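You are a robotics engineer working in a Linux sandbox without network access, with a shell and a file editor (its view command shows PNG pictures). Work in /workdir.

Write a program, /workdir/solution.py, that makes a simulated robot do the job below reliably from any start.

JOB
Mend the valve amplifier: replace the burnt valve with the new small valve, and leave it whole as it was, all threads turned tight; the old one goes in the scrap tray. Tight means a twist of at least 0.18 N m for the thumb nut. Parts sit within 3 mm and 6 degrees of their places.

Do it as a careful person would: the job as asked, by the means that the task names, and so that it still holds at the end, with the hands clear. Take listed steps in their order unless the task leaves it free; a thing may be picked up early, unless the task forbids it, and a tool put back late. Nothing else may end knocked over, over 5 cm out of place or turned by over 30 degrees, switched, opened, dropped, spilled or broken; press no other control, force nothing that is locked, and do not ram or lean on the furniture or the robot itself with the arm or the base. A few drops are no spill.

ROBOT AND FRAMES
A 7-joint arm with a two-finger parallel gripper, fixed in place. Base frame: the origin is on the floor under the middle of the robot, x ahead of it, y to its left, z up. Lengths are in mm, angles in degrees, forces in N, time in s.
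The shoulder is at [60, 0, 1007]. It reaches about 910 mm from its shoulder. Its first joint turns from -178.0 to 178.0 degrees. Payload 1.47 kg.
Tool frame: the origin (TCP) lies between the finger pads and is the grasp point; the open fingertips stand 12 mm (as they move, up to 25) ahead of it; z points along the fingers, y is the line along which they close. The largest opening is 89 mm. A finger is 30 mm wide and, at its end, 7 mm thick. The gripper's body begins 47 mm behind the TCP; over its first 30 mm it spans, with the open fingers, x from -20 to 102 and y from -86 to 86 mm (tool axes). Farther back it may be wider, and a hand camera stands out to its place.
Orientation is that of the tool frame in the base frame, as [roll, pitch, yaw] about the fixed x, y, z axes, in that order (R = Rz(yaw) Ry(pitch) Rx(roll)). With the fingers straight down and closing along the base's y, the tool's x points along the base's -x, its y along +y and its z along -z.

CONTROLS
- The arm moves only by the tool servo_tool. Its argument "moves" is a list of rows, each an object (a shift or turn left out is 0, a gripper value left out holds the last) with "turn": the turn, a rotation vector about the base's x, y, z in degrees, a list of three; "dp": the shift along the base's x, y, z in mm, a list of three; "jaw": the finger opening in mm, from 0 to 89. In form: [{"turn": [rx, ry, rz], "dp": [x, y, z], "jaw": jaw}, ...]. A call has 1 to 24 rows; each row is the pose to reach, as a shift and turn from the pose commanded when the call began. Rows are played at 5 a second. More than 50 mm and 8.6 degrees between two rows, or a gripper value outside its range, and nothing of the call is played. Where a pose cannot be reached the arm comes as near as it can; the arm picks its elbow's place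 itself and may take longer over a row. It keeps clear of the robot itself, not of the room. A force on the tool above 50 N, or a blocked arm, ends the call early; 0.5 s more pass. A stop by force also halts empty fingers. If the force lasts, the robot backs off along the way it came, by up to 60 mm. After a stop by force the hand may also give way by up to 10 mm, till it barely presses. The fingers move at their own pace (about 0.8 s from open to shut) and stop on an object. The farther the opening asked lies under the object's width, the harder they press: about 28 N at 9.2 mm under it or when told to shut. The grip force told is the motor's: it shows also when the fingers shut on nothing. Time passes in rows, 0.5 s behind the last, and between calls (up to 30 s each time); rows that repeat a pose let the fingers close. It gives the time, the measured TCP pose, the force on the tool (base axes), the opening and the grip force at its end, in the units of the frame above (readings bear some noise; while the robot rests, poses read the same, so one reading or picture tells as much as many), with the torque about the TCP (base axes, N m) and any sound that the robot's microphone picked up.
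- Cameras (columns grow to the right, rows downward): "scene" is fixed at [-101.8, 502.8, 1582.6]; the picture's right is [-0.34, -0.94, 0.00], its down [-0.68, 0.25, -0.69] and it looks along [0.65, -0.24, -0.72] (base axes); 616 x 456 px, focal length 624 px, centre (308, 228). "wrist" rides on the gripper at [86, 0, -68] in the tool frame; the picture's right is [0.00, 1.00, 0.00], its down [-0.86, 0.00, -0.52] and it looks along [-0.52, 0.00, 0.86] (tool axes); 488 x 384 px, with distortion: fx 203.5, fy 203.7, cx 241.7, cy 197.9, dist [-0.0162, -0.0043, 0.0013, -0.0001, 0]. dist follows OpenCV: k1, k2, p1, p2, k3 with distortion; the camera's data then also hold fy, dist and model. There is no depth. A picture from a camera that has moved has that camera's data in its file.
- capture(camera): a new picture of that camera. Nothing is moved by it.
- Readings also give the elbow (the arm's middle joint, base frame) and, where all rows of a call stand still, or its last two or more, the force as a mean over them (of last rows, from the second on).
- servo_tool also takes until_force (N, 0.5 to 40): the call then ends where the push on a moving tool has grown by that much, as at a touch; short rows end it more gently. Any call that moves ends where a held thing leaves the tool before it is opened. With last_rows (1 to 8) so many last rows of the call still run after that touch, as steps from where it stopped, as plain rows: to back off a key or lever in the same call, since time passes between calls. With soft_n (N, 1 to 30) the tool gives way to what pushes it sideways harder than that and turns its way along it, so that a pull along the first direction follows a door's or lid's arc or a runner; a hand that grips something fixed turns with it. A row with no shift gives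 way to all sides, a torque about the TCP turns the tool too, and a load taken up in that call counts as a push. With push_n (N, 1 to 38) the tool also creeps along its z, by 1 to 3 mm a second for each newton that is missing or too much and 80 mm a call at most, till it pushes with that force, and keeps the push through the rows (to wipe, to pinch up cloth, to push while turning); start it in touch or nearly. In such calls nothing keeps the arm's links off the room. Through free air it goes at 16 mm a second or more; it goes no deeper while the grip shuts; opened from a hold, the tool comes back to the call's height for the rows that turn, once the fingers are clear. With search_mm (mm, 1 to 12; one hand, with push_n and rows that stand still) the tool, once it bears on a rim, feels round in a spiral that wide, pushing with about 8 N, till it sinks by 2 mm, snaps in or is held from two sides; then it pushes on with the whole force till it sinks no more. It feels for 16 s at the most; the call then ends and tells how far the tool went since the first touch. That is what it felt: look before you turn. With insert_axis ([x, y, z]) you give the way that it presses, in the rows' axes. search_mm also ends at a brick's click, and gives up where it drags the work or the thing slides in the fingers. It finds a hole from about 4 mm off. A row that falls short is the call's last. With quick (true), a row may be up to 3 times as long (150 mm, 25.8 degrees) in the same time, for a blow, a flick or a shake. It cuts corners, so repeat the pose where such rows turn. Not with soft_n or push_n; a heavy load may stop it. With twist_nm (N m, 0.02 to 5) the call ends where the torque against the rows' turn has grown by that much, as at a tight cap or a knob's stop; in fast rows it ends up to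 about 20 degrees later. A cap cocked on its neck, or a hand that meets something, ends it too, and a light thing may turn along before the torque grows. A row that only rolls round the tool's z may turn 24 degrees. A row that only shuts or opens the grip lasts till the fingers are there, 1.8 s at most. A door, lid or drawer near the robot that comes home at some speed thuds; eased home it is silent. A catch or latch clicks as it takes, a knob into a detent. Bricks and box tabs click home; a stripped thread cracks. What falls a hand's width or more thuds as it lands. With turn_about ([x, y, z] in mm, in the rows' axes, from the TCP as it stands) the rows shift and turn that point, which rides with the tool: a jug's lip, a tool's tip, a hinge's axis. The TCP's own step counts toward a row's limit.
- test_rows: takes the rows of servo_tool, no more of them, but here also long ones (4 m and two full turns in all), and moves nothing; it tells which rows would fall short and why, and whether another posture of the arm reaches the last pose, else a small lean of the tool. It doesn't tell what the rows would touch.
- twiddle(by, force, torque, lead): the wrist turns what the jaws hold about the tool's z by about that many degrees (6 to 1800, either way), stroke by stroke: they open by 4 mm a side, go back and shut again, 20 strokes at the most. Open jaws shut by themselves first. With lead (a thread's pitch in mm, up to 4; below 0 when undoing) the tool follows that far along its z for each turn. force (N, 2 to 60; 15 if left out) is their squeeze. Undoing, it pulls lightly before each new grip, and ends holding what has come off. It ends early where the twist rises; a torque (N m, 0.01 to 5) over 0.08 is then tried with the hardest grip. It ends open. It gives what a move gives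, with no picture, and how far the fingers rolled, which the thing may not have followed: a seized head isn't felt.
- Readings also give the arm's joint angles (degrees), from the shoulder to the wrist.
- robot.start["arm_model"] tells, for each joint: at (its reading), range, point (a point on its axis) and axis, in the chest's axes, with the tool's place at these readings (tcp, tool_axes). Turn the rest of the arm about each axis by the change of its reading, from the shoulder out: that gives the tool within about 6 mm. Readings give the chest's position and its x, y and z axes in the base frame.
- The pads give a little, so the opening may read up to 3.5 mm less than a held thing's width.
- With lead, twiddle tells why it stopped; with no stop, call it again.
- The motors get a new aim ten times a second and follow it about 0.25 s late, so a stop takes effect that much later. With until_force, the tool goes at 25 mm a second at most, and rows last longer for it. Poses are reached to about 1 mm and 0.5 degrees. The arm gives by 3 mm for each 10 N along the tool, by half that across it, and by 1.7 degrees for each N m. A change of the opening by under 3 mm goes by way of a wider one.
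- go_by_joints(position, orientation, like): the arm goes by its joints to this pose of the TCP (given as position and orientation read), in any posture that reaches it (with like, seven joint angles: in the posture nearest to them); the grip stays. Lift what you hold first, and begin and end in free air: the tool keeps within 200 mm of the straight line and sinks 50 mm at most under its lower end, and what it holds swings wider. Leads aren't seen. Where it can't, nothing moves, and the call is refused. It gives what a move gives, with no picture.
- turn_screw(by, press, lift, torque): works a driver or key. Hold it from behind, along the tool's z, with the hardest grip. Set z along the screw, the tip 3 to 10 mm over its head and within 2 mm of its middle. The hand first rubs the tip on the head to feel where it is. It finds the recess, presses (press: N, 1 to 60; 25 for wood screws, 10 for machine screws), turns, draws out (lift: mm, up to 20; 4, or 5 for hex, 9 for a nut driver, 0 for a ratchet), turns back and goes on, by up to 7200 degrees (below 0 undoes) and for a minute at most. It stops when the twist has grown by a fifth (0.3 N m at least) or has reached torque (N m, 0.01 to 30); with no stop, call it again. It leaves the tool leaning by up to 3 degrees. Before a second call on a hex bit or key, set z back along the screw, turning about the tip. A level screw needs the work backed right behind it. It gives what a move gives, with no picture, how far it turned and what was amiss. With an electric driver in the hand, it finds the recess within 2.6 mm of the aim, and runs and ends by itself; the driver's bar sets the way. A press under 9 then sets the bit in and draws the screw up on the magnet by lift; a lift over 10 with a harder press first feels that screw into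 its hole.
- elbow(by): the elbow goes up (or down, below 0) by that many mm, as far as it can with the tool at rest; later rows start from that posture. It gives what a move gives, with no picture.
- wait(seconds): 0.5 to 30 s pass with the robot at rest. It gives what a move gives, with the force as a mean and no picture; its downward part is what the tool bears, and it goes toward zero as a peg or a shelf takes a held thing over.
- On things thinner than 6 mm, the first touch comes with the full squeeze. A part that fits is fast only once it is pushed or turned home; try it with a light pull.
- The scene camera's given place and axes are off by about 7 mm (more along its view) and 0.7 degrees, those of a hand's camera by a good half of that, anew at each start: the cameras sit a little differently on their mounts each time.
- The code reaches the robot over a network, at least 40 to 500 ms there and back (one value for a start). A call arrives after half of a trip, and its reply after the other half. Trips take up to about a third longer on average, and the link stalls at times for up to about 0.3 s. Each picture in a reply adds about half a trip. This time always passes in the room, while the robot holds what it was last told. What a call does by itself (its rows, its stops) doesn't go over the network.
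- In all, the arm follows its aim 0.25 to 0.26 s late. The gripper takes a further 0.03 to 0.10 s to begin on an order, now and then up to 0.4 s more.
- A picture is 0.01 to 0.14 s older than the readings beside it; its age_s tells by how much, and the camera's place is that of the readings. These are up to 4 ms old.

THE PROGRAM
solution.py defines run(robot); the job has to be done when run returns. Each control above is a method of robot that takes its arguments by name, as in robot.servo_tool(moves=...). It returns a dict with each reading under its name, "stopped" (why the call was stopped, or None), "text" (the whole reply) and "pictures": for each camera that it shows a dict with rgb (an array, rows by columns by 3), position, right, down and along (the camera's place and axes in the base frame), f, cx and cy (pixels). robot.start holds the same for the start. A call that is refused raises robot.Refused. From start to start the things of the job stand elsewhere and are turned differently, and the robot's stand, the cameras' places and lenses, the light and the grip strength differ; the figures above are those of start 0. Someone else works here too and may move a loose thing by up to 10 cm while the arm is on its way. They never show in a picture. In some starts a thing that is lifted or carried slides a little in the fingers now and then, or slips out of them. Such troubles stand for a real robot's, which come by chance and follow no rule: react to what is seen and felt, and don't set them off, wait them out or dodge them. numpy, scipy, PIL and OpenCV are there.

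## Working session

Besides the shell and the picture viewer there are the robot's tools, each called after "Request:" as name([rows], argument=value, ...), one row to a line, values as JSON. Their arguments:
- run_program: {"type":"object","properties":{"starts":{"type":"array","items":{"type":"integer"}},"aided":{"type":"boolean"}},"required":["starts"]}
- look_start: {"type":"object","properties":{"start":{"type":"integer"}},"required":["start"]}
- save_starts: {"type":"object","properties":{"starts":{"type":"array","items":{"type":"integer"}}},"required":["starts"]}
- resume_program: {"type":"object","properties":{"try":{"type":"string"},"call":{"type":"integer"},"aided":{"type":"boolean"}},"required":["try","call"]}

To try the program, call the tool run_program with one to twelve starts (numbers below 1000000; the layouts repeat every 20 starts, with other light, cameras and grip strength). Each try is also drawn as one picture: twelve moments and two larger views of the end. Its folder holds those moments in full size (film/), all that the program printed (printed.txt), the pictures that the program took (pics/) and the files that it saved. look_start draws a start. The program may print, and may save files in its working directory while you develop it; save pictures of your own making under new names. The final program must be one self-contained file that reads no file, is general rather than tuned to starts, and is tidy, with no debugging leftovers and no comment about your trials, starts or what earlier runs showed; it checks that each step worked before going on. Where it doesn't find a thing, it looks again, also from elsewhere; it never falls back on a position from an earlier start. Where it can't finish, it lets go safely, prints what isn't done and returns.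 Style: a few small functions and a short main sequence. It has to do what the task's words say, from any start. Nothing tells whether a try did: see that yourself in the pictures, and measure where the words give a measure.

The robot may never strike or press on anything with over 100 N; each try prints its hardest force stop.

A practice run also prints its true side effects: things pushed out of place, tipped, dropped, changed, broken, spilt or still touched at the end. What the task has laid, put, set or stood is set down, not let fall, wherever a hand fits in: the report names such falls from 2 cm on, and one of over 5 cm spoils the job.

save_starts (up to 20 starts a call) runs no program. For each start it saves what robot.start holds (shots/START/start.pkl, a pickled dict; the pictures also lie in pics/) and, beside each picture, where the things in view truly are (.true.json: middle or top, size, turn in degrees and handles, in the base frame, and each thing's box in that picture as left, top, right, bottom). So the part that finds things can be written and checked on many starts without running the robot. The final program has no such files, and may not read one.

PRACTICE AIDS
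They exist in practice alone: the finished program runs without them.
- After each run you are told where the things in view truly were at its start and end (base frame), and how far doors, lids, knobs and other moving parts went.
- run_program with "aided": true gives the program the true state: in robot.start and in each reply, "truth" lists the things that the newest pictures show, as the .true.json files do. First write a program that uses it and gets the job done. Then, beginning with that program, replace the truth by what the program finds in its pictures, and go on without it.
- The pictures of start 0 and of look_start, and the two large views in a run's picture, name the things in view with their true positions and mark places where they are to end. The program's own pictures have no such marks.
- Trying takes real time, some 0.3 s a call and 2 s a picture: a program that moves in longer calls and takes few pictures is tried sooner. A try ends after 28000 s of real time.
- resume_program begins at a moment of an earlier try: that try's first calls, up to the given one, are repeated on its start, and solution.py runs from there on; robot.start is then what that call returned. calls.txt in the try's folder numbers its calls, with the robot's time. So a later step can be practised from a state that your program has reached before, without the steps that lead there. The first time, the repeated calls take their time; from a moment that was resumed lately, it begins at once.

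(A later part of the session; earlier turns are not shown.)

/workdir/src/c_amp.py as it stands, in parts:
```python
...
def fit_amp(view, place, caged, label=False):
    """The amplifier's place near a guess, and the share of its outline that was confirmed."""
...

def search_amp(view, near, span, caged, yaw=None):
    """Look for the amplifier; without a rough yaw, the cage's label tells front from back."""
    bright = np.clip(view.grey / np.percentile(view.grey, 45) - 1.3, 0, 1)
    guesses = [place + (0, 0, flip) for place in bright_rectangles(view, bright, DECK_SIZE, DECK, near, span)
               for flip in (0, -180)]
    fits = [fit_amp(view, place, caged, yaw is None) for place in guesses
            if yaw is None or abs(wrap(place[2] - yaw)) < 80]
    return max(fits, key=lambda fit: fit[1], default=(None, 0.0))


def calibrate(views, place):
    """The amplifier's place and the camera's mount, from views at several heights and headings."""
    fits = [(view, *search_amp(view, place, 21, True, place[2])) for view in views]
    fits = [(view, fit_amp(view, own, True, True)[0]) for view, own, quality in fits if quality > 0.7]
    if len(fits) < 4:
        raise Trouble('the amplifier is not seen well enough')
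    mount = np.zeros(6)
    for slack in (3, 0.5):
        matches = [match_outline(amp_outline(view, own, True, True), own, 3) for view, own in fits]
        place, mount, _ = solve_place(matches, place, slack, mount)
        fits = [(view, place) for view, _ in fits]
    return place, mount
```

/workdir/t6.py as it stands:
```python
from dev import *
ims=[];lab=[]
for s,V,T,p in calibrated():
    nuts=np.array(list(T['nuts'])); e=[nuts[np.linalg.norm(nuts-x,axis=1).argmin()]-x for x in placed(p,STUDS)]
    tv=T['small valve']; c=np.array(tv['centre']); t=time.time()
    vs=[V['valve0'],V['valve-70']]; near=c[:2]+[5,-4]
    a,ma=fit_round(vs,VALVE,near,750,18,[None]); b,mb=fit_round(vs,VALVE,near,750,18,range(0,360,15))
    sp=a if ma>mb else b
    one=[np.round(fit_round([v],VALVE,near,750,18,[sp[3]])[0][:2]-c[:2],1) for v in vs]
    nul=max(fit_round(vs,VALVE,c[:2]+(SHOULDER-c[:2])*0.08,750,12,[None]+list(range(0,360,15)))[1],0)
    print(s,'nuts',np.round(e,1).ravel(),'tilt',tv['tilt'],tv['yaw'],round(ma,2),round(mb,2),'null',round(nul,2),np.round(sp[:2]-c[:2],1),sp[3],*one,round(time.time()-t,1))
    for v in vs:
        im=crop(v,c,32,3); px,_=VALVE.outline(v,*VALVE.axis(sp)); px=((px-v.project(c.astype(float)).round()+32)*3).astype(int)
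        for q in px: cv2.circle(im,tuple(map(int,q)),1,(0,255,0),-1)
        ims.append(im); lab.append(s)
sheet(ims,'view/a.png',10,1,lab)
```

View /workdir/view/a.png

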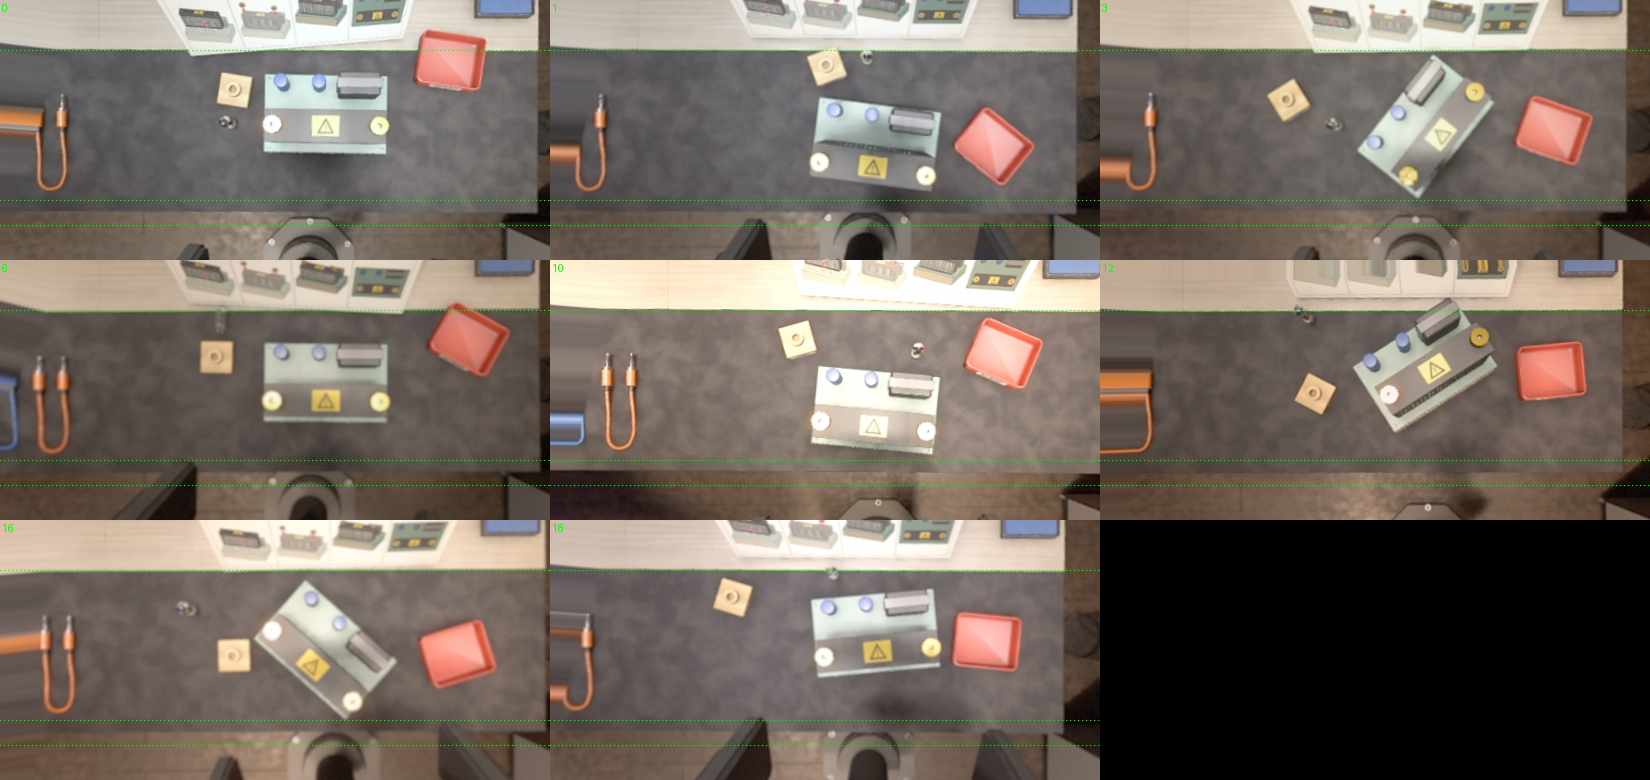

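```bash
cd /workdir; python3 - <<'E'
s=open('/workdir/src/c_amp.py').read()
s=s.replace('def search_amp(view, near, span, caged, yaw=None):','def search_amp(view, near, span, caged, label, yaw=None):')
s=s.replace('fit_amp(view, place, caged, yaw is None)','fit_amp(view, place, caged, label)')
s=s.replace("""search_amp(view, place, 21, True, place[2])) for view in views]
    fits = [(view, fit_amp(view, own, True, True)[0]) for view, own, quality in fits if quality > 0.7]""","""search_amp(view, place, 21, True, True, place[2])) for view in views]
    fits = [(view, own) for view, own, quality in fits if quality > 0.7]
    print(len(fits),end=' ')""")
open('/workdir/src/c_amp.py','w').write(s)
E
rm cal.pkl; python3 t6.py; sed -i "/print(len(fits),end=' ')/d" src/c_amp.py
```

```text
5 0 nuts [-1.5 -0.1 -0.8  0.5] tilt 0 -57.0 0.68 0.36 null 0.16 [0.5 0.2] None [ 0.2 -0.8] [0.5 0.2] 0.2
5 1 nuts [ 1.3 -0.7  1.2 -0.4] tilt 0 48.0 0.62 0.33 null 0.18 [-1.2  0.8] None [-1.2  0.8] [-1.2  0.8] 0.2
5 2 nuts [-0.2 -0.3 -0.3  0.3] tilt 0 94.0 0.69 0.33 null 0.22 [1.  0.2] None [ 1.  -0.5] [0.2 0.5] 0.3
5 3 nuts [-0.7  0.2 -0.6  0. ] tilt 0 -61.0 0.62 0.33 null 0.15 [ 1.2 -0.8] None [ 1.  -0.8] [ 2.2 -0.5] 0.2
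5 4 nuts [ 0.9 -0.5  1.3 -1.1] tilt 90 112.0 0.22 0.63 null 0.19 [-0.2  1. ] 203.0 [0.  0.5] [-0.5  1. ] 0.2
5 5 nuts [-1.1 -0.5 -0.6 -0.8] tilt 0 122.0 0.6 0.29 null 0.12 [2. 1.] None [1.5 1.5] [0.5 1.8] 0.2
5 6 nuts [-0.6  0.3 -0.9  0.4] tilt 90 -138.0 0.27 0.63 null 0.41 [ 0.5 -0.2] 311.0 [ 0.5 -0.5] [0.8 0. ] 0.3
4 7 nuts [0.2 0.7 0.4 0.5] tilt 0 180.0 0.66 0.32 null 0.15 [ 0.2 -0.8] None [-0.5 -1.5] [-0.2 -0.2] 0.2
5 8 nuts [ 0.4  0.7 -0.2  0.7] tilt 0 -54.0 0.52 0.31 null 0.09 [ 0.5 -0.5] None [-0.2 -1.2] [ 1.  -0.2] 0.2
5 9 nuts [ 0.4 -0.3 -0.  -0.3] tilt 90 -57.0 0.26 0.6 null 0.18 [-1.  -0.8] 213.0 [-0.8 -1.2] [-0.2 -0.5] 0.2
2 Traceback (most recent call last):
  File "/workdir/t6.py", line 3, in <module>
    for s,V,T,p in calibrated():
                   ~~~~~~~~~~^^
  File "/workdir/dev.py", line 22, in calibrated
    if s not in cal: cal[s]=calibrate(vs,p1); pickle.dump(cal,open('cal.pkl','wb'))
                            ~~~~~~~~~^^^^^^^
  File "/workdir/src/c_amp.py", line 75, in calibrate
    raise Trouble('the amplifier is not seen well enough')
dev.Trouble: the amplifier is not seen well enough
```

View /workdir/view/a.png

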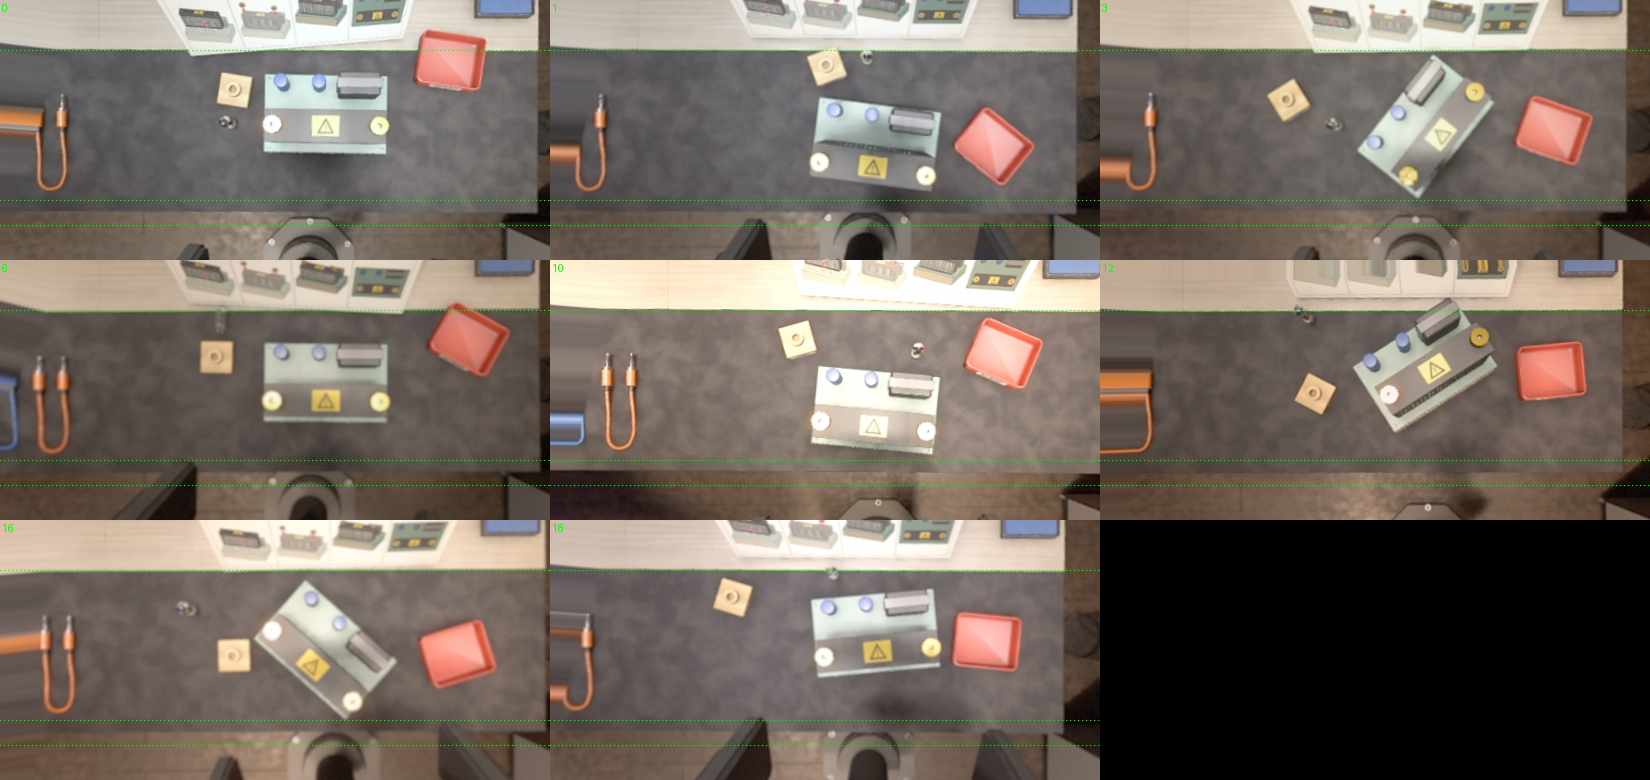

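```bash
cd /workdir; ls; ls src runs | head -80; cat src/a_geo.py src/b_view.py
```

```text
cal.pkl
cmp.py
cmp2.py
col.py
dev.py
gp.py
lib0.py
mont.py
pics
pp.sh
runs
shots
solution.py
src
start0
survey1.py
sv.py
t1.py
t2.py
t3.py
t4.py
t5.py
t6.py
tools.py
view
runs:
002_start1
003_start0
004_start8
005_start0
006_start0
007_start0
008_start0
009_start0
010_start0
011_start0
012_start0
013_start0
014_start0
015_start0
017_start0
017_start1
017_start10
017_start11
017_start2
017_start3
017_start4
017_start5
017_start6
017_start7
017_start8
017_start9
018_start12
018_start13
018_start14
018_start15
018_start16
018_start17
018_start18
018_start19
018_start24
018_start26
019_start0
020_start0

src:
a_geo.py
b_view.py
c_amp.py
d_mat.py
e_parts.py
"""Replace the burnt valve of the valve amplifier with the new small valve.

Lengths are in mm and angles in degrees. A place is (x, y, yaw) in the base frame.
A box is (x0, x1, y0, y1, z0, z1) in the frame of the thing that it belongs to.
"""
import itertools
import math

import cv2
import numpy as np
from scipy import ndimage
from scipy.optimize import least_squares
from scipy.spatial.transform import Rotation

TABLE, DECK, CAGE_TOP = 750.0, 800.0, 876.0
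SHOULDER = np.array([60.0, 0.0])

# The amplifier: x along its front, y toward its back, z as in the base frame.
CHASSIS = (-110, 110, -70, 70, TABLE, DECK)
CAPS = [(-91, -65, 32, 58, DECK, 840), (-23, 3, 32, 58, DECK, 840)]
TRANSFORMER = (14, 92, 22, 66, DECK, 856)
TALL_VALVES = (-11, 51, -39, -17, DECK, 870)
CAGE = (-90, 90, -53, -3, DECK, CAGE_TOP)
STUDS = [(-76, -28), (76, -28)]
SOCKET = (-40, -28)
CAGE_MIDDLE = (0, -28)
DECK_SIZE, LABEL = (218.0, 138.0), (40.0, 30.0)


class Trouble(Exception):
    """A step could not be done."""


# ---------------------------------------------------------------- geometry

def wrap(angle):
    return (angle + 180) % 360 - 180


def unit(heading):
    return np.array([math.cos(math.radians(heading)), math.sin(math.radians(heading))])


def heading_of(vector):
    return math.degrees(math.atan2(vector[1], vector[0]))


def azimuth(point):
    return heading_of(np.asarray(point)[:2] - SHOULDER)


def radius(point):
    return float(np.linalg.norm(np.asarray(point)[:2] - SHOULDER))


def polar(heading, distance):
    return SHOULDER + distance * unit(heading)


def at(xy, z):
    return np.array([xy[0], xy[1], z], float)


def turn(vector):
    return Rotation.from_rotvec(vector, degrees=True).as_matrix()


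def turn_between(start, end):
    return Rotation.from_matrix(end @ start.T).as_rotvec(degrees=True)


def pointing(heading, lean=0.0):
    """Tool axes with the fingers down and the camera toward heading; they lean that way."""
    return turn([0, 0, heading]) @ np.diag([1.0, -1.0, -1.0]) @ turn([0, lean, 0])


def placed(place, points):
    """Points (2 or 3 columns) of a thing's own frame, in the base frame."""
    points = np.array(points, float)
    c, s = unit(place[2])
    points[..., :2] = points[..., :2] @ np.array([[c, s], [-s, c]]) + np.asarray(place[:2])
    return points


def local(place, points):
    """Points of the base frame in a thing's own frame."""
    points = np.array(points, float)
    c, s = unit(place[2])
    points[..., :2] = (points[..., :2] - np.asarray(place[:2])) @ np.array([[c, -s], [s, c]])
    return points


def grid(xs, ys, z):
    x, y = np.meshgrid(xs, ys)
    return np.stack([x, y, np.full(x.shape, float(z))], -1)


def hidden(eye, points, boxes, margin=0.0):
    """Which points lie in or behind one of the boxes, as seen from eye."""
    rays = points - eye
    rays = np.where(np.abs(rays) < 1e-6, 1e-6, rays)
    result = np.zeros(points.shape[:-1], bool)
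    for box in boxes:
        a = (np.array(box[0::2]) - margin - eye) / rays
        b = (np.array(box[1::2]) + margin - eye) / rays
        enter, leave = np.minimum(a, b).max(-1), np.maximum(a, b).min(-1)
        result |= (enter < leave) & (enter < 1) & (leave > 0)
    return result


def rectangle(length, width, z, step, middle=(0, 0)):
    """Points along a level rectangle, clear of its corners, and their outward normals."""
    points, normals = [], []
    for normal in np.array([(1, 0), (0, 1), (-1, 0), (0, -1)]):
        out, side = (length, width) if normal[0] else (width, length)
        for s in np.linspace(3 - side / 2, side / 2 - 3, int(side / step)):
            points.append(at(middle + normal * out / 2 + s * normal[::-1], z))
            normals.append(at(normal, 0))
    return np.array(points), np.array(normals)


def fingertip(opening):
    """How far the fingertips stand ahead of the TCP."""
    return float(np.interp(opening, [0, 20, 35, 50, 60, 89], [24.4, 25.3, 24.5, 23.1, 21.2, 12.3]))


def finger_boxes(opening):
    tip, y = fingertip(opening), opening / 2
    one = [(-15, 15, y, y + 7, tip - 43, tip), (-8, 8, y, y + 15, tip - 43, tip - 7),
           (-15, 15, y - 5, y + 22, tip - 70, tip - 43), (-8, 8, y, min(y + 48, 86), -100, tip - 62)]
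    return one + [(x0, x1, -y1, -y0, z0, z1) for x0, x1, y0, y1, z0, z1 in one]


HAND = [(-25, 25, -52, 52, -100, -49), (-38, 38, -52, 52, -190, -100), (-46, 46, -46, 46, -300, -190)]
FITTINGS = [(-57, -30, -28, 28, -125, -84), (74, 112, -16, 16, -104, -66), (38, 80, -8, 8, -130, -88)]


# ---------------------------------------------------------------- pictures

class View:
    """A picture, with its camera and the hand that carried it."""

    def __init__(self, picture, tool=None, blind=(), mount=np.zeros(6)):
        self.rgb = np.asarray(picture['rgb'], np.float32)
        self.grey = self.rgb.mean(2)
        self.focal = np.array([picture['f'], picture.get('fy', picture['f'])])
        self.centre = np.array([picture['cx'], picture['cy']])
        self.dist = np.array(picture.get('dist', np.zeros(5)), float)
        axes = np.array([picture['right'], picture['down'], picture['along']], float).T
        self.given = np.array(picture['position'], float), axes
        self.tool, self.blind, self.slopes = tool, blind, None
        self.correct(mount)

    def correct(self, mount):
        """Apply the camera's shift and turn on its mount, both in its own axes."""
        position, axes = self.given
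        self.eye, self.axes = position + axes @ mount[:3], axes @ turn(mount[3:])

    def project(self, points):
        p = (points - self.eye) @ self.axes
        depth = np.maximum(p[..., 2], 1e-3)
        x, y = np.clip(p[..., 0] / depth, -2, 2), np.clip(p[..., 1] / depth, -2, 2)
        k1, k2, p1, p2, k3 = self.dist
        r = x * x + y * y
        gain = 1 + r * (k1 + r * (k2 + r * k3))
        u = x * gain + 2 * p1 * x * y + p2 * (r + 2 * x * x)
        v = y * gain + p1 * (r + 2 * y * y) + 2 * p2 * x * y
        return np.stack([u, v], -1) * self.focal + self.centre

    def shows(self, points, border=4):
        """Which points lie in the picture and not behind the hand."""
        pixels = self.project(points)
        inside = ((pixels > border) & (pixels < np.array(self.grey.shape[::-1]) - border - 1)).all(-1)
        inside &= (points - self.eye) @ self.axes[:, 2] > 10
        if self.tool is not None:
            origin, axes = self.tool
            inside &= ~hidden((self.eye - origin) @ axes, (points - origin) @ axes, self.blind, 2)
        return inside

    def sample(self, image, points):
        return read_pixels(image, self.project(points))


def read_pixels(image, pixels):
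    flat = pixels.reshape(-1, 2).astype(np.float32)
    rows = np.pad(flat, ((0, -len(flat) % 512 or 512), (0, 0))).reshape(-1, 512, 2)
    values = cv2.remap(np.asarray(image, np.float32), rows, None, cv2.INTER_LINEAR, borderMode=cv2.BORDER_REPLICATE)
    return values.reshape(-1, *image.shape[2:])[:len(flat)].reshape(pixels.shape[:-1] + image.shape[2:])


def find_edges(view, points, normals, reach):
    """Near each model point, the strongest step from bright inside to dark outside."""
    pixels = view.project(points)
    along = view.project(points + np.cross([0, 0, 1], normals)) - pixels
    along /= np.linalg.norm(along, axis=1, keepdims=True) + 1e-9
    across = along[:, ::-1] * [1, -1]
    across *= np.sign(np.sum(across * (view.project(points + normals) - pixels), 1, keepdims=True))
    steps = np.arange(-reach - 2, reach + 2.01, 0.25)
    line = pixels[:, None] + steps[:, None] * across[:, None]
    profile = sum(read_pixels(view.grey, line + k * along[:, None]) for k in (-1, 0, 1)) / 3
    fall = -ndimage.gaussian_filter1d(profile, 3, axis=1, order=1, mode='nearest')
    best = fall[:, 8:-8].argmax(1) + 8
    rows = np.arange(len(best))
    inner, outer = profile[rows, best - 8], profile[rows, best + 8]
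    clear = (inner > 1.3 * outer + 8) & (best > 8) & (best < len(steps) - 9)
    return pixels + steps[best][:, None] * across, across, clear


def match_outline(sight, place, reach):
    """Pair the points of a sight (view, points, normals) with edges in its picture."""
    view, points, normals = sight
    pixels, across, clear = find_edges(view, placed(place, points), placed((0, 0, place[2]), normals), reach)
    return view, points[clear], pixels[clear], across[clear]


def solve_place(matches, place, slack, mount=None):
    """The place, and if given the camera's mount, that best explain the matched edges."""
    def misfit(x):
        parts = [x[3:4] - 0.3] + ([] if mount is None else [x[4:7] / 10, x[7:]])
        for view, points, pixels, across in matches:
            if mount is not None:
                view.correct(x[4:])
            parts.append(np.sum((view.project(placed(x, points)) - pixels) * across, 1) + x[3])
        return np.concatenate(parts)

    start = np.concatenate([place, [0.3], [] if mount is None else mount])
    x = least_squares(misfit, start, loss='cauchy', f_scale=slack).x
    good = np.sum(np.abs(misfit(x)[len(x) - 3:]) < 1)
    return x[:3], x[4:], good


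def fit_outline(sight, place):
    """The place that fits a sight near a guess, and the share of the outline that confirms it."""
    good = 0
    for reach in (9, 5, 3, 2):
        match = match_outline(sight, place, reach)
        if len(match[1]) < 12:
            return place, 0.0
        place, _, good = solve_place([match], place, reach / 4)
    return place, good / len(sight[1])
```

```bash
cd /workdir; cat src/c_amp.py src/d_mat.py src/e_parts.py; cat dev.py sv.py t6.py
```

```text
# ---------------------------------------------------------------- finding the amplifier

def amp_boxes(caged):
    """What stands on the chassis."""
    posts = [(x - r, x + r, y - r, y + r, DECK, 892) for x, y in STUDS for r in [13 if caged else 3]]
    inner = [CAGE] if caged else [TALL_VALVES, (-54, -26, -42, -14, DECK, 865)]
    return CAPS + [TRANSFORMER] + posts + inner


def bright_rectangles(view, image, size, z, near, span, count=10):
    """The places within span of near where a level rectangle is most clearly outlined in image."""
    half = int(math.hypot(*size) / 2 + 12) // 3
    steps = 3.0 * np.arange(-half - span // 3, half + span // 3 + 1)
    plane = grid(near[0] + steps, near[1] + steps, z)
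    flat = (view.sample(image, plane) * view.shows(plane)).astype(np.float32)
    patch = grid(*[3.0 * np.arange(-half, half + 1)] * 2, z)
    yaws, scores = np.arange(0, 180, 3), []
    for yaw in yaws:
        out = (np.abs(local((0, 0, yaw), patch)[..., :2]) - np.array(size) / 2).max(-1)
        inner, outer = (out > -8) & (out < -1), (out > 1) & (out < 8)
        model = inner / inner.sum() - outer / outer.sum()
        scores.append(cv2.matchTemplate(flat, model.astype(np.float32), cv2.TM_CCORR))
    scores, places = np.array(scores), []
    for _ in range(count):
        k, row, col = np.unravel_index(scores.argmax(), scores.shape)
        places.append(np.array([*plane[row + half, col + half, :2], yaws[k]]))
        scores[np.arange(k - 3, k + 4) % len(yaws), max(row - 4, 0):row + 5, max(col - 4, 0):col + 5] = -1
    return places


def amp_outline(view, place, caged, label=False):
    """The edges of the chassis, and of the cage's label, that this view shows."""
    points, normals = rectangle(*DECK_SIZE, DECK, 4)
    eye = local(place, view.eye)
    beyond = np.sum((eye - points) * normals, 1)
    keep = ((beyond < 2) | (beyond > 70)) & ~hidden(eye, points, amp_boxes(caged), 3)
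    points, normals = points[keep], normals[keep]
    if label:
        more = rectangle(*LABEL, CAGE_TOP + 1, 3, CAGE_MIDDLE)
        points, normals = np.vstack([points, more[0]]), np.vstack([normals, more[1]])
    keep = view.shows(placed(place, points), 12)
    return view, points[keep], normals[keep]


def fit_amp(view, place, caged, label=False):
    """The amplifier's place near a guess, and the share of its outline that was confirmed."""
    quality = 0.0
    for _ in range(2):
        sight = amp_outline(view, place, caged, label)
        if len(sight[1]) < 45 or np.sum(sight[2][:, 0] != 0) < 8 or np.sum(sight[2][:, 1] != 0) < 8:
            return place, 0.0
        place, quality = fit_outline(sight, place)
        if quality < 0.4:
            break
    return place, quality


def search_amp(view, near, span, caged, label, yaw=None):
    """Look for the amplifier; without a rough yaw, the cage's label tells front from back."""
    bright = np.clip(view.grey / np.percentile(view.grey, 45) - 1.3, 0, 1)
    guesses = [place + (0, 0, flip) for place in bright_rectangles(view, bright, DECK_SIZE, DECK, near, span)
               for flip in (0, -180)]
    fits = [fit_amp(view, place, caged, label) for place in guesses
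            if yaw is None or abs(wrap(place[2] - yaw)) < 80]
    return max(fits, key=lambda fit: fit[1], default=(None, 0.0))


def calibrate(views, place):
    """The amplifier's place and the camera's mount, from views at several heights and headings."""
    fits = [(view, *search_amp(view, place, 21, True, True, place[2])) for view in views]
    fits = [(view, own) for view, own, quality in fits if quality > 0.7]
    if len(fits) < 4:
        raise Trouble('the amplifier is not seen well enough')
    mount = np.zeros(6)
    for slack in (3, 0.5):
        matches = [match_outline(amp_outline(view, own, True, True), own, 3) for view, own in fits]
        place, mount, _ = solve_place(matches, place, slack, mount)
        fits = [(view, place) for view, _ in fits]
    return place, mount


# ---------------------------------------------------------------- finding the mat

def find_mat(views, amp):
    """A frame on the mat's back edge behind the amplifier: x to the right, y toward the leaflet."""
    facing = azimuth(amp) - 90
    best = (-1.0, None)
    levels = [np.log(view.grey + 8) for view in views]
    for yaw in facing + np.arange(-42, 42.1, 1.0):
        plane = placed((amp[0], amp[1], yaw), grid(np.arange(-450, 301, 10), np.arange(40, 340, 2), TABLE))
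        rise = np.zeros(len(plane) - 4)
        for view, level in zip(views, levels):
            shown = view.shows(plane) & ~hidden(local(amp, view.eye), local(amp, plane), [CHASSIS] + amp_boxes(True), 4)
            bright = view.sample(level, plane)
            rise += (np.clip(bright[4:] - bright[:-4], 0, 1) * shown[4:] * shown[:-4]).sum(1)
        if rise.max() > best[0]:
            best = (rise.max(), np.array([*placed((amp[0], amp[1], yaw), (0, 44 + 2 * rise.argmax())), yaw]))
    return best[1]


# ---------------------------------------------------------------- finding round parts

class Round:
    """A kind of round part: (height, radius) up its outline, its length and its grip height."""

    def __init__(self, name, profile, length, grip):
        self.name, self.profile, self.length, self.grip = name, np.array(profile, float), length, grip
        self.radius = self.profile[:, 1].max()

    def axis(self, spot):
        """Middle and foot-to-head direction at a spot: (x, y, level, heading or None if standing)."""
        x, y, level, heading = spot
        if heading is None:
            return np.array([x, y, level + self.length / 2]), np.array([0, 0, 1.0])
        return np.array([x, y, level + self.radius]), at(unit(heading), 0)

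    def outline(self, view, middle, axis, count=40):
        """Pixels along the silhouette, and their outward normals."""
        side = np.cross(axis, [0.6, 0.8, 0] if abs(axis[2]) > 0.7 else [0, 0, 1])
        side /= np.linalg.norm(side)
        angles = np.linspace(0, 2 * math.pi, 32, endpoint=False)[:, None]
        ring = np.cos(angles) * side + np.sin(angles) * np.cross(axis, side)
        points = np.vstack([middle + (h - self.length / 2) * axis + r * ring for h, r in self.profile])
        hull = cv2.convexHull(view.project(points).astype(np.float32))[:, 0].astype(float)
        hull = np.vstack([hull, hull[:1]])
        run = np.concatenate([[0], np.cumsum(np.linalg.norm(np.diff(hull, axis=0), axis=1))])
        steps = np.linspace(0, run[-1], count, endpoint=False)
        pixels = np.stack([np.interp(steps, run, hull[:, k]) for k in (0, 1)], 1)
        normals = (np.roll(pixels, -1, 0) - np.roll(pixels, 1, 0))[:, ::-1] * [1, -1]
        normals /= np.linalg.norm(normals, axis=1, keepdims=True) + 1e-9
        return pixels, normals * np.sign(np.sum(normals * (pixels - pixels.mean(0))))


VALVE = Round('valve', [(7, 9), (9, 10.5), (43, 10.5), (47, 9), (50, 5.5), (51, 2)], 54, 57)
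CAN = Round('can', [(0, 14), (65, 14)], 65, 66)
NUT = Round('nut', [(0, 12.7), (16, 12.7)], 16, 27)


def slopes(view):
    """The picture's relative change of brightness to the right and downward."""
    if view.slopes is None:
        level = np.log(cv2.GaussianBlur(view.grey, (0, 0), 0.7) + 10)
        view.slopes = np.stack(np.gradient(level)[::-1], -1)
    return view.slopes


def outline_match(view, kind, spot, shifts):
    """How well the picture shows the part's outline, with calm around it, at each shift of spot."""
    middle, axis = kind.axis(spot)
    pixels, normals = kind.outline(view, middle, axis)
    pixels = pixels + (view.project(middle + shifts) - view.project(middle))[:, None]
    on, out = read_pixels(slopes(view), pixels), read_pixels(slopes(view), pixels + 3 * normals)
    across, along = np.abs((on * normals).sum(-1)), np.abs((on * normals[:, ::-1] * [1, -1]).sum(-1))
    edge = np.maximum(across - 0.7 * along, 0)
    busy = np.linalg.norm(out, axis=-1)
    return (edge / (edge + 0.04) - 0.6 * busy / (busy + 0.08)).mean(1)


def fit_round(views, kind, near, level, reach, headings):
    """The best spot within reach of near for one of these headings (None: standing), and its match."""
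    def best(spots, reach, step):
        shifts = grid(*[np.arange(-reach, reach + step / 2, step)] * 2, 0).reshape(-1, 3)
        found = []
        for spot in spots:
            match = np.mean([outline_match(view, kind, spot, shifts) for view in views], 0)
            found.append((match.max(), (*(spot[:2] + shifts[match.argmax(), :2]), *spot[2:])))
        return max(found, key=lambda item: item[0])

    match, spot = best([(near[0], near[1], level, heading) for heading in headings], reach, 1.5)
    for step in (0.75, 0.25):
        turns = [None] if spot[3] is None else spot[3] + step * np.arange(-12, 13, 4)
        match, spot = best([(*spot[:3], heading) for heading in turns], 4 * step, step)
    return spot, match

import glob,pickle,time
for f in sorted(glob.glob('/workdir/src/[a-y]_*.py')): exec(compile(open(f).read(),f,'exec'))
from sv import sheet
def mk(l,opening=89):
    R=Rotation.from_euler('xyz',l[4],degrees=True).as_matrix()
    return View(l[1],(np.array(l[3]),R),finger_boxes(opening)+HAND[:1])
def surveys():
    for d in sorted(glob.glob('runs/01[78]*'),key=lambda d:int(d.split('start')[1])):
        L=pickle.load(open(d+'/log.pkl','rb')); T={}
        for l in L:
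            for t in l[2]:
                T[t['name']]=t
                if t['name']=='thumb nut': T.setdefault('nuts',set()).add(tuple(t['centre'][:2]))
        yield int(d.split('start')[1]),{l[0]:mk(l) for l in L},T
def calibrated():
    import os
    cal=pickle.load(open('cal.pkl','rb')) if os.path.exists('cal.pkl') else {}
    for s,V,T in surveys():
        A=T['valve amplifier']; tp=np.array([*A['centre'][:2],A['yaw']])
        vs=[V[k] for k in ('over','high','hover-80','hover0','hover80')]
        p1,q=fit_amp(vs[0],tp,True,True)
        if s not in cal: cal[s]=calibrate(vs,p1); pickle.dump(cal,open('cal.pkl','wb'))
        p2,m=cal[s]
        for v in V.values(): v.correct(m)
        yield s,V,T,p2
def crop(v,P,half=32,scale=4,gain=1.0):
    uv=v.project(np.array(P,float)); c=cv2.getRectSubPix(v.rgb,(2*half,2*half),tuple(map(float,uv.round())))
    return cv2.resize(np.clip(255*(c*gain/255)**0.7,0,255).astype(np.uint8),None,fx=scale,fy=scale,interpolation=cv2.INTER_CUBIC)
import pickle,sys,numpy as np,glob
from PIL import Image, ImageDraw
def load(run): return pickle.load(open(glob.glob(f'runs/{run}/log.pkl')[0],'rb'))
def sheet(ims,out,cols,scale=1,labels=None):
    ims=[Image.fromarray(np.ascontiguousarray(i)) for i in ims]
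    ims=[i.resize((int(i.width*scale),int(i.height*scale)),Image.LANCZOS) for i in ims]
    w=max(i.width for i in ims);h=max(i.height for i in ims)
    M=Image.new('RGB',(w*cols,h*((len(ims)+cols-1)//cols)))
    for k,i in enumerate(ims):
        if labels: ImageDraw.Draw(i).text((2,2),str(labels[k]),fill=(0,255,0))
        M.paste(i,((k%cols)*w,(k//cols)*h))
    M.save(out)
from dev import *
ims=[];lab=[]
for s,V,T,p in calibrated():
    nuts=np.array(list(T['nuts'])); e=[nuts[np.linalg.norm(nuts-x,axis=1).argmin()]-x for x in placed(p,STUDS)]
    tv=T['small valve']; c=np.array(tv['centre']); t=time.time()
    vs=[V['valve0'],V['valve-70']]; near=c[:2]+[5,-4]
    a,ma=fit_round(vs,VALVE,near,750,18,[None]); b,mb=fit_round(vs,VALVE,near,750,18,range(0,360,15))
    sp=a if ma>mb else b
    one=[np.round(fit_round([v],VALVE,near,750,18,[sp[3]])[0][:2]-c[:2],1) for v in vs]
    nul=max(fit_round(vs,VALVE,c[:2]+(SHOULDER-c[:2])*0.08,750,12,[None]+list(range(0,360,15)))[1],0)
    print(s,'nuts',np.round(e,1).ravel(),'tilt',tv['tilt'],tv['yaw'],round(ma,2),round(mb,2),'null',round(nul,2),np.round(sp[:2]-c[:2],1),sp[3],*one,round(time.time()-t,1))
    for v in vs:
        im=crop(v,c,32,3); px,_=VALVE.outline(v,*VALVE.axis(sp)); px=((px-v.project(c.astype(float)).round()+32)*3).astype(int)
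        for q in px: cv2.circle(im,tuple(map(int,q)),1,(0,255,0),-1)
        ims.append(im); lab.append(s)
sheet(ims,'view/a.png',10,1,lab)
```

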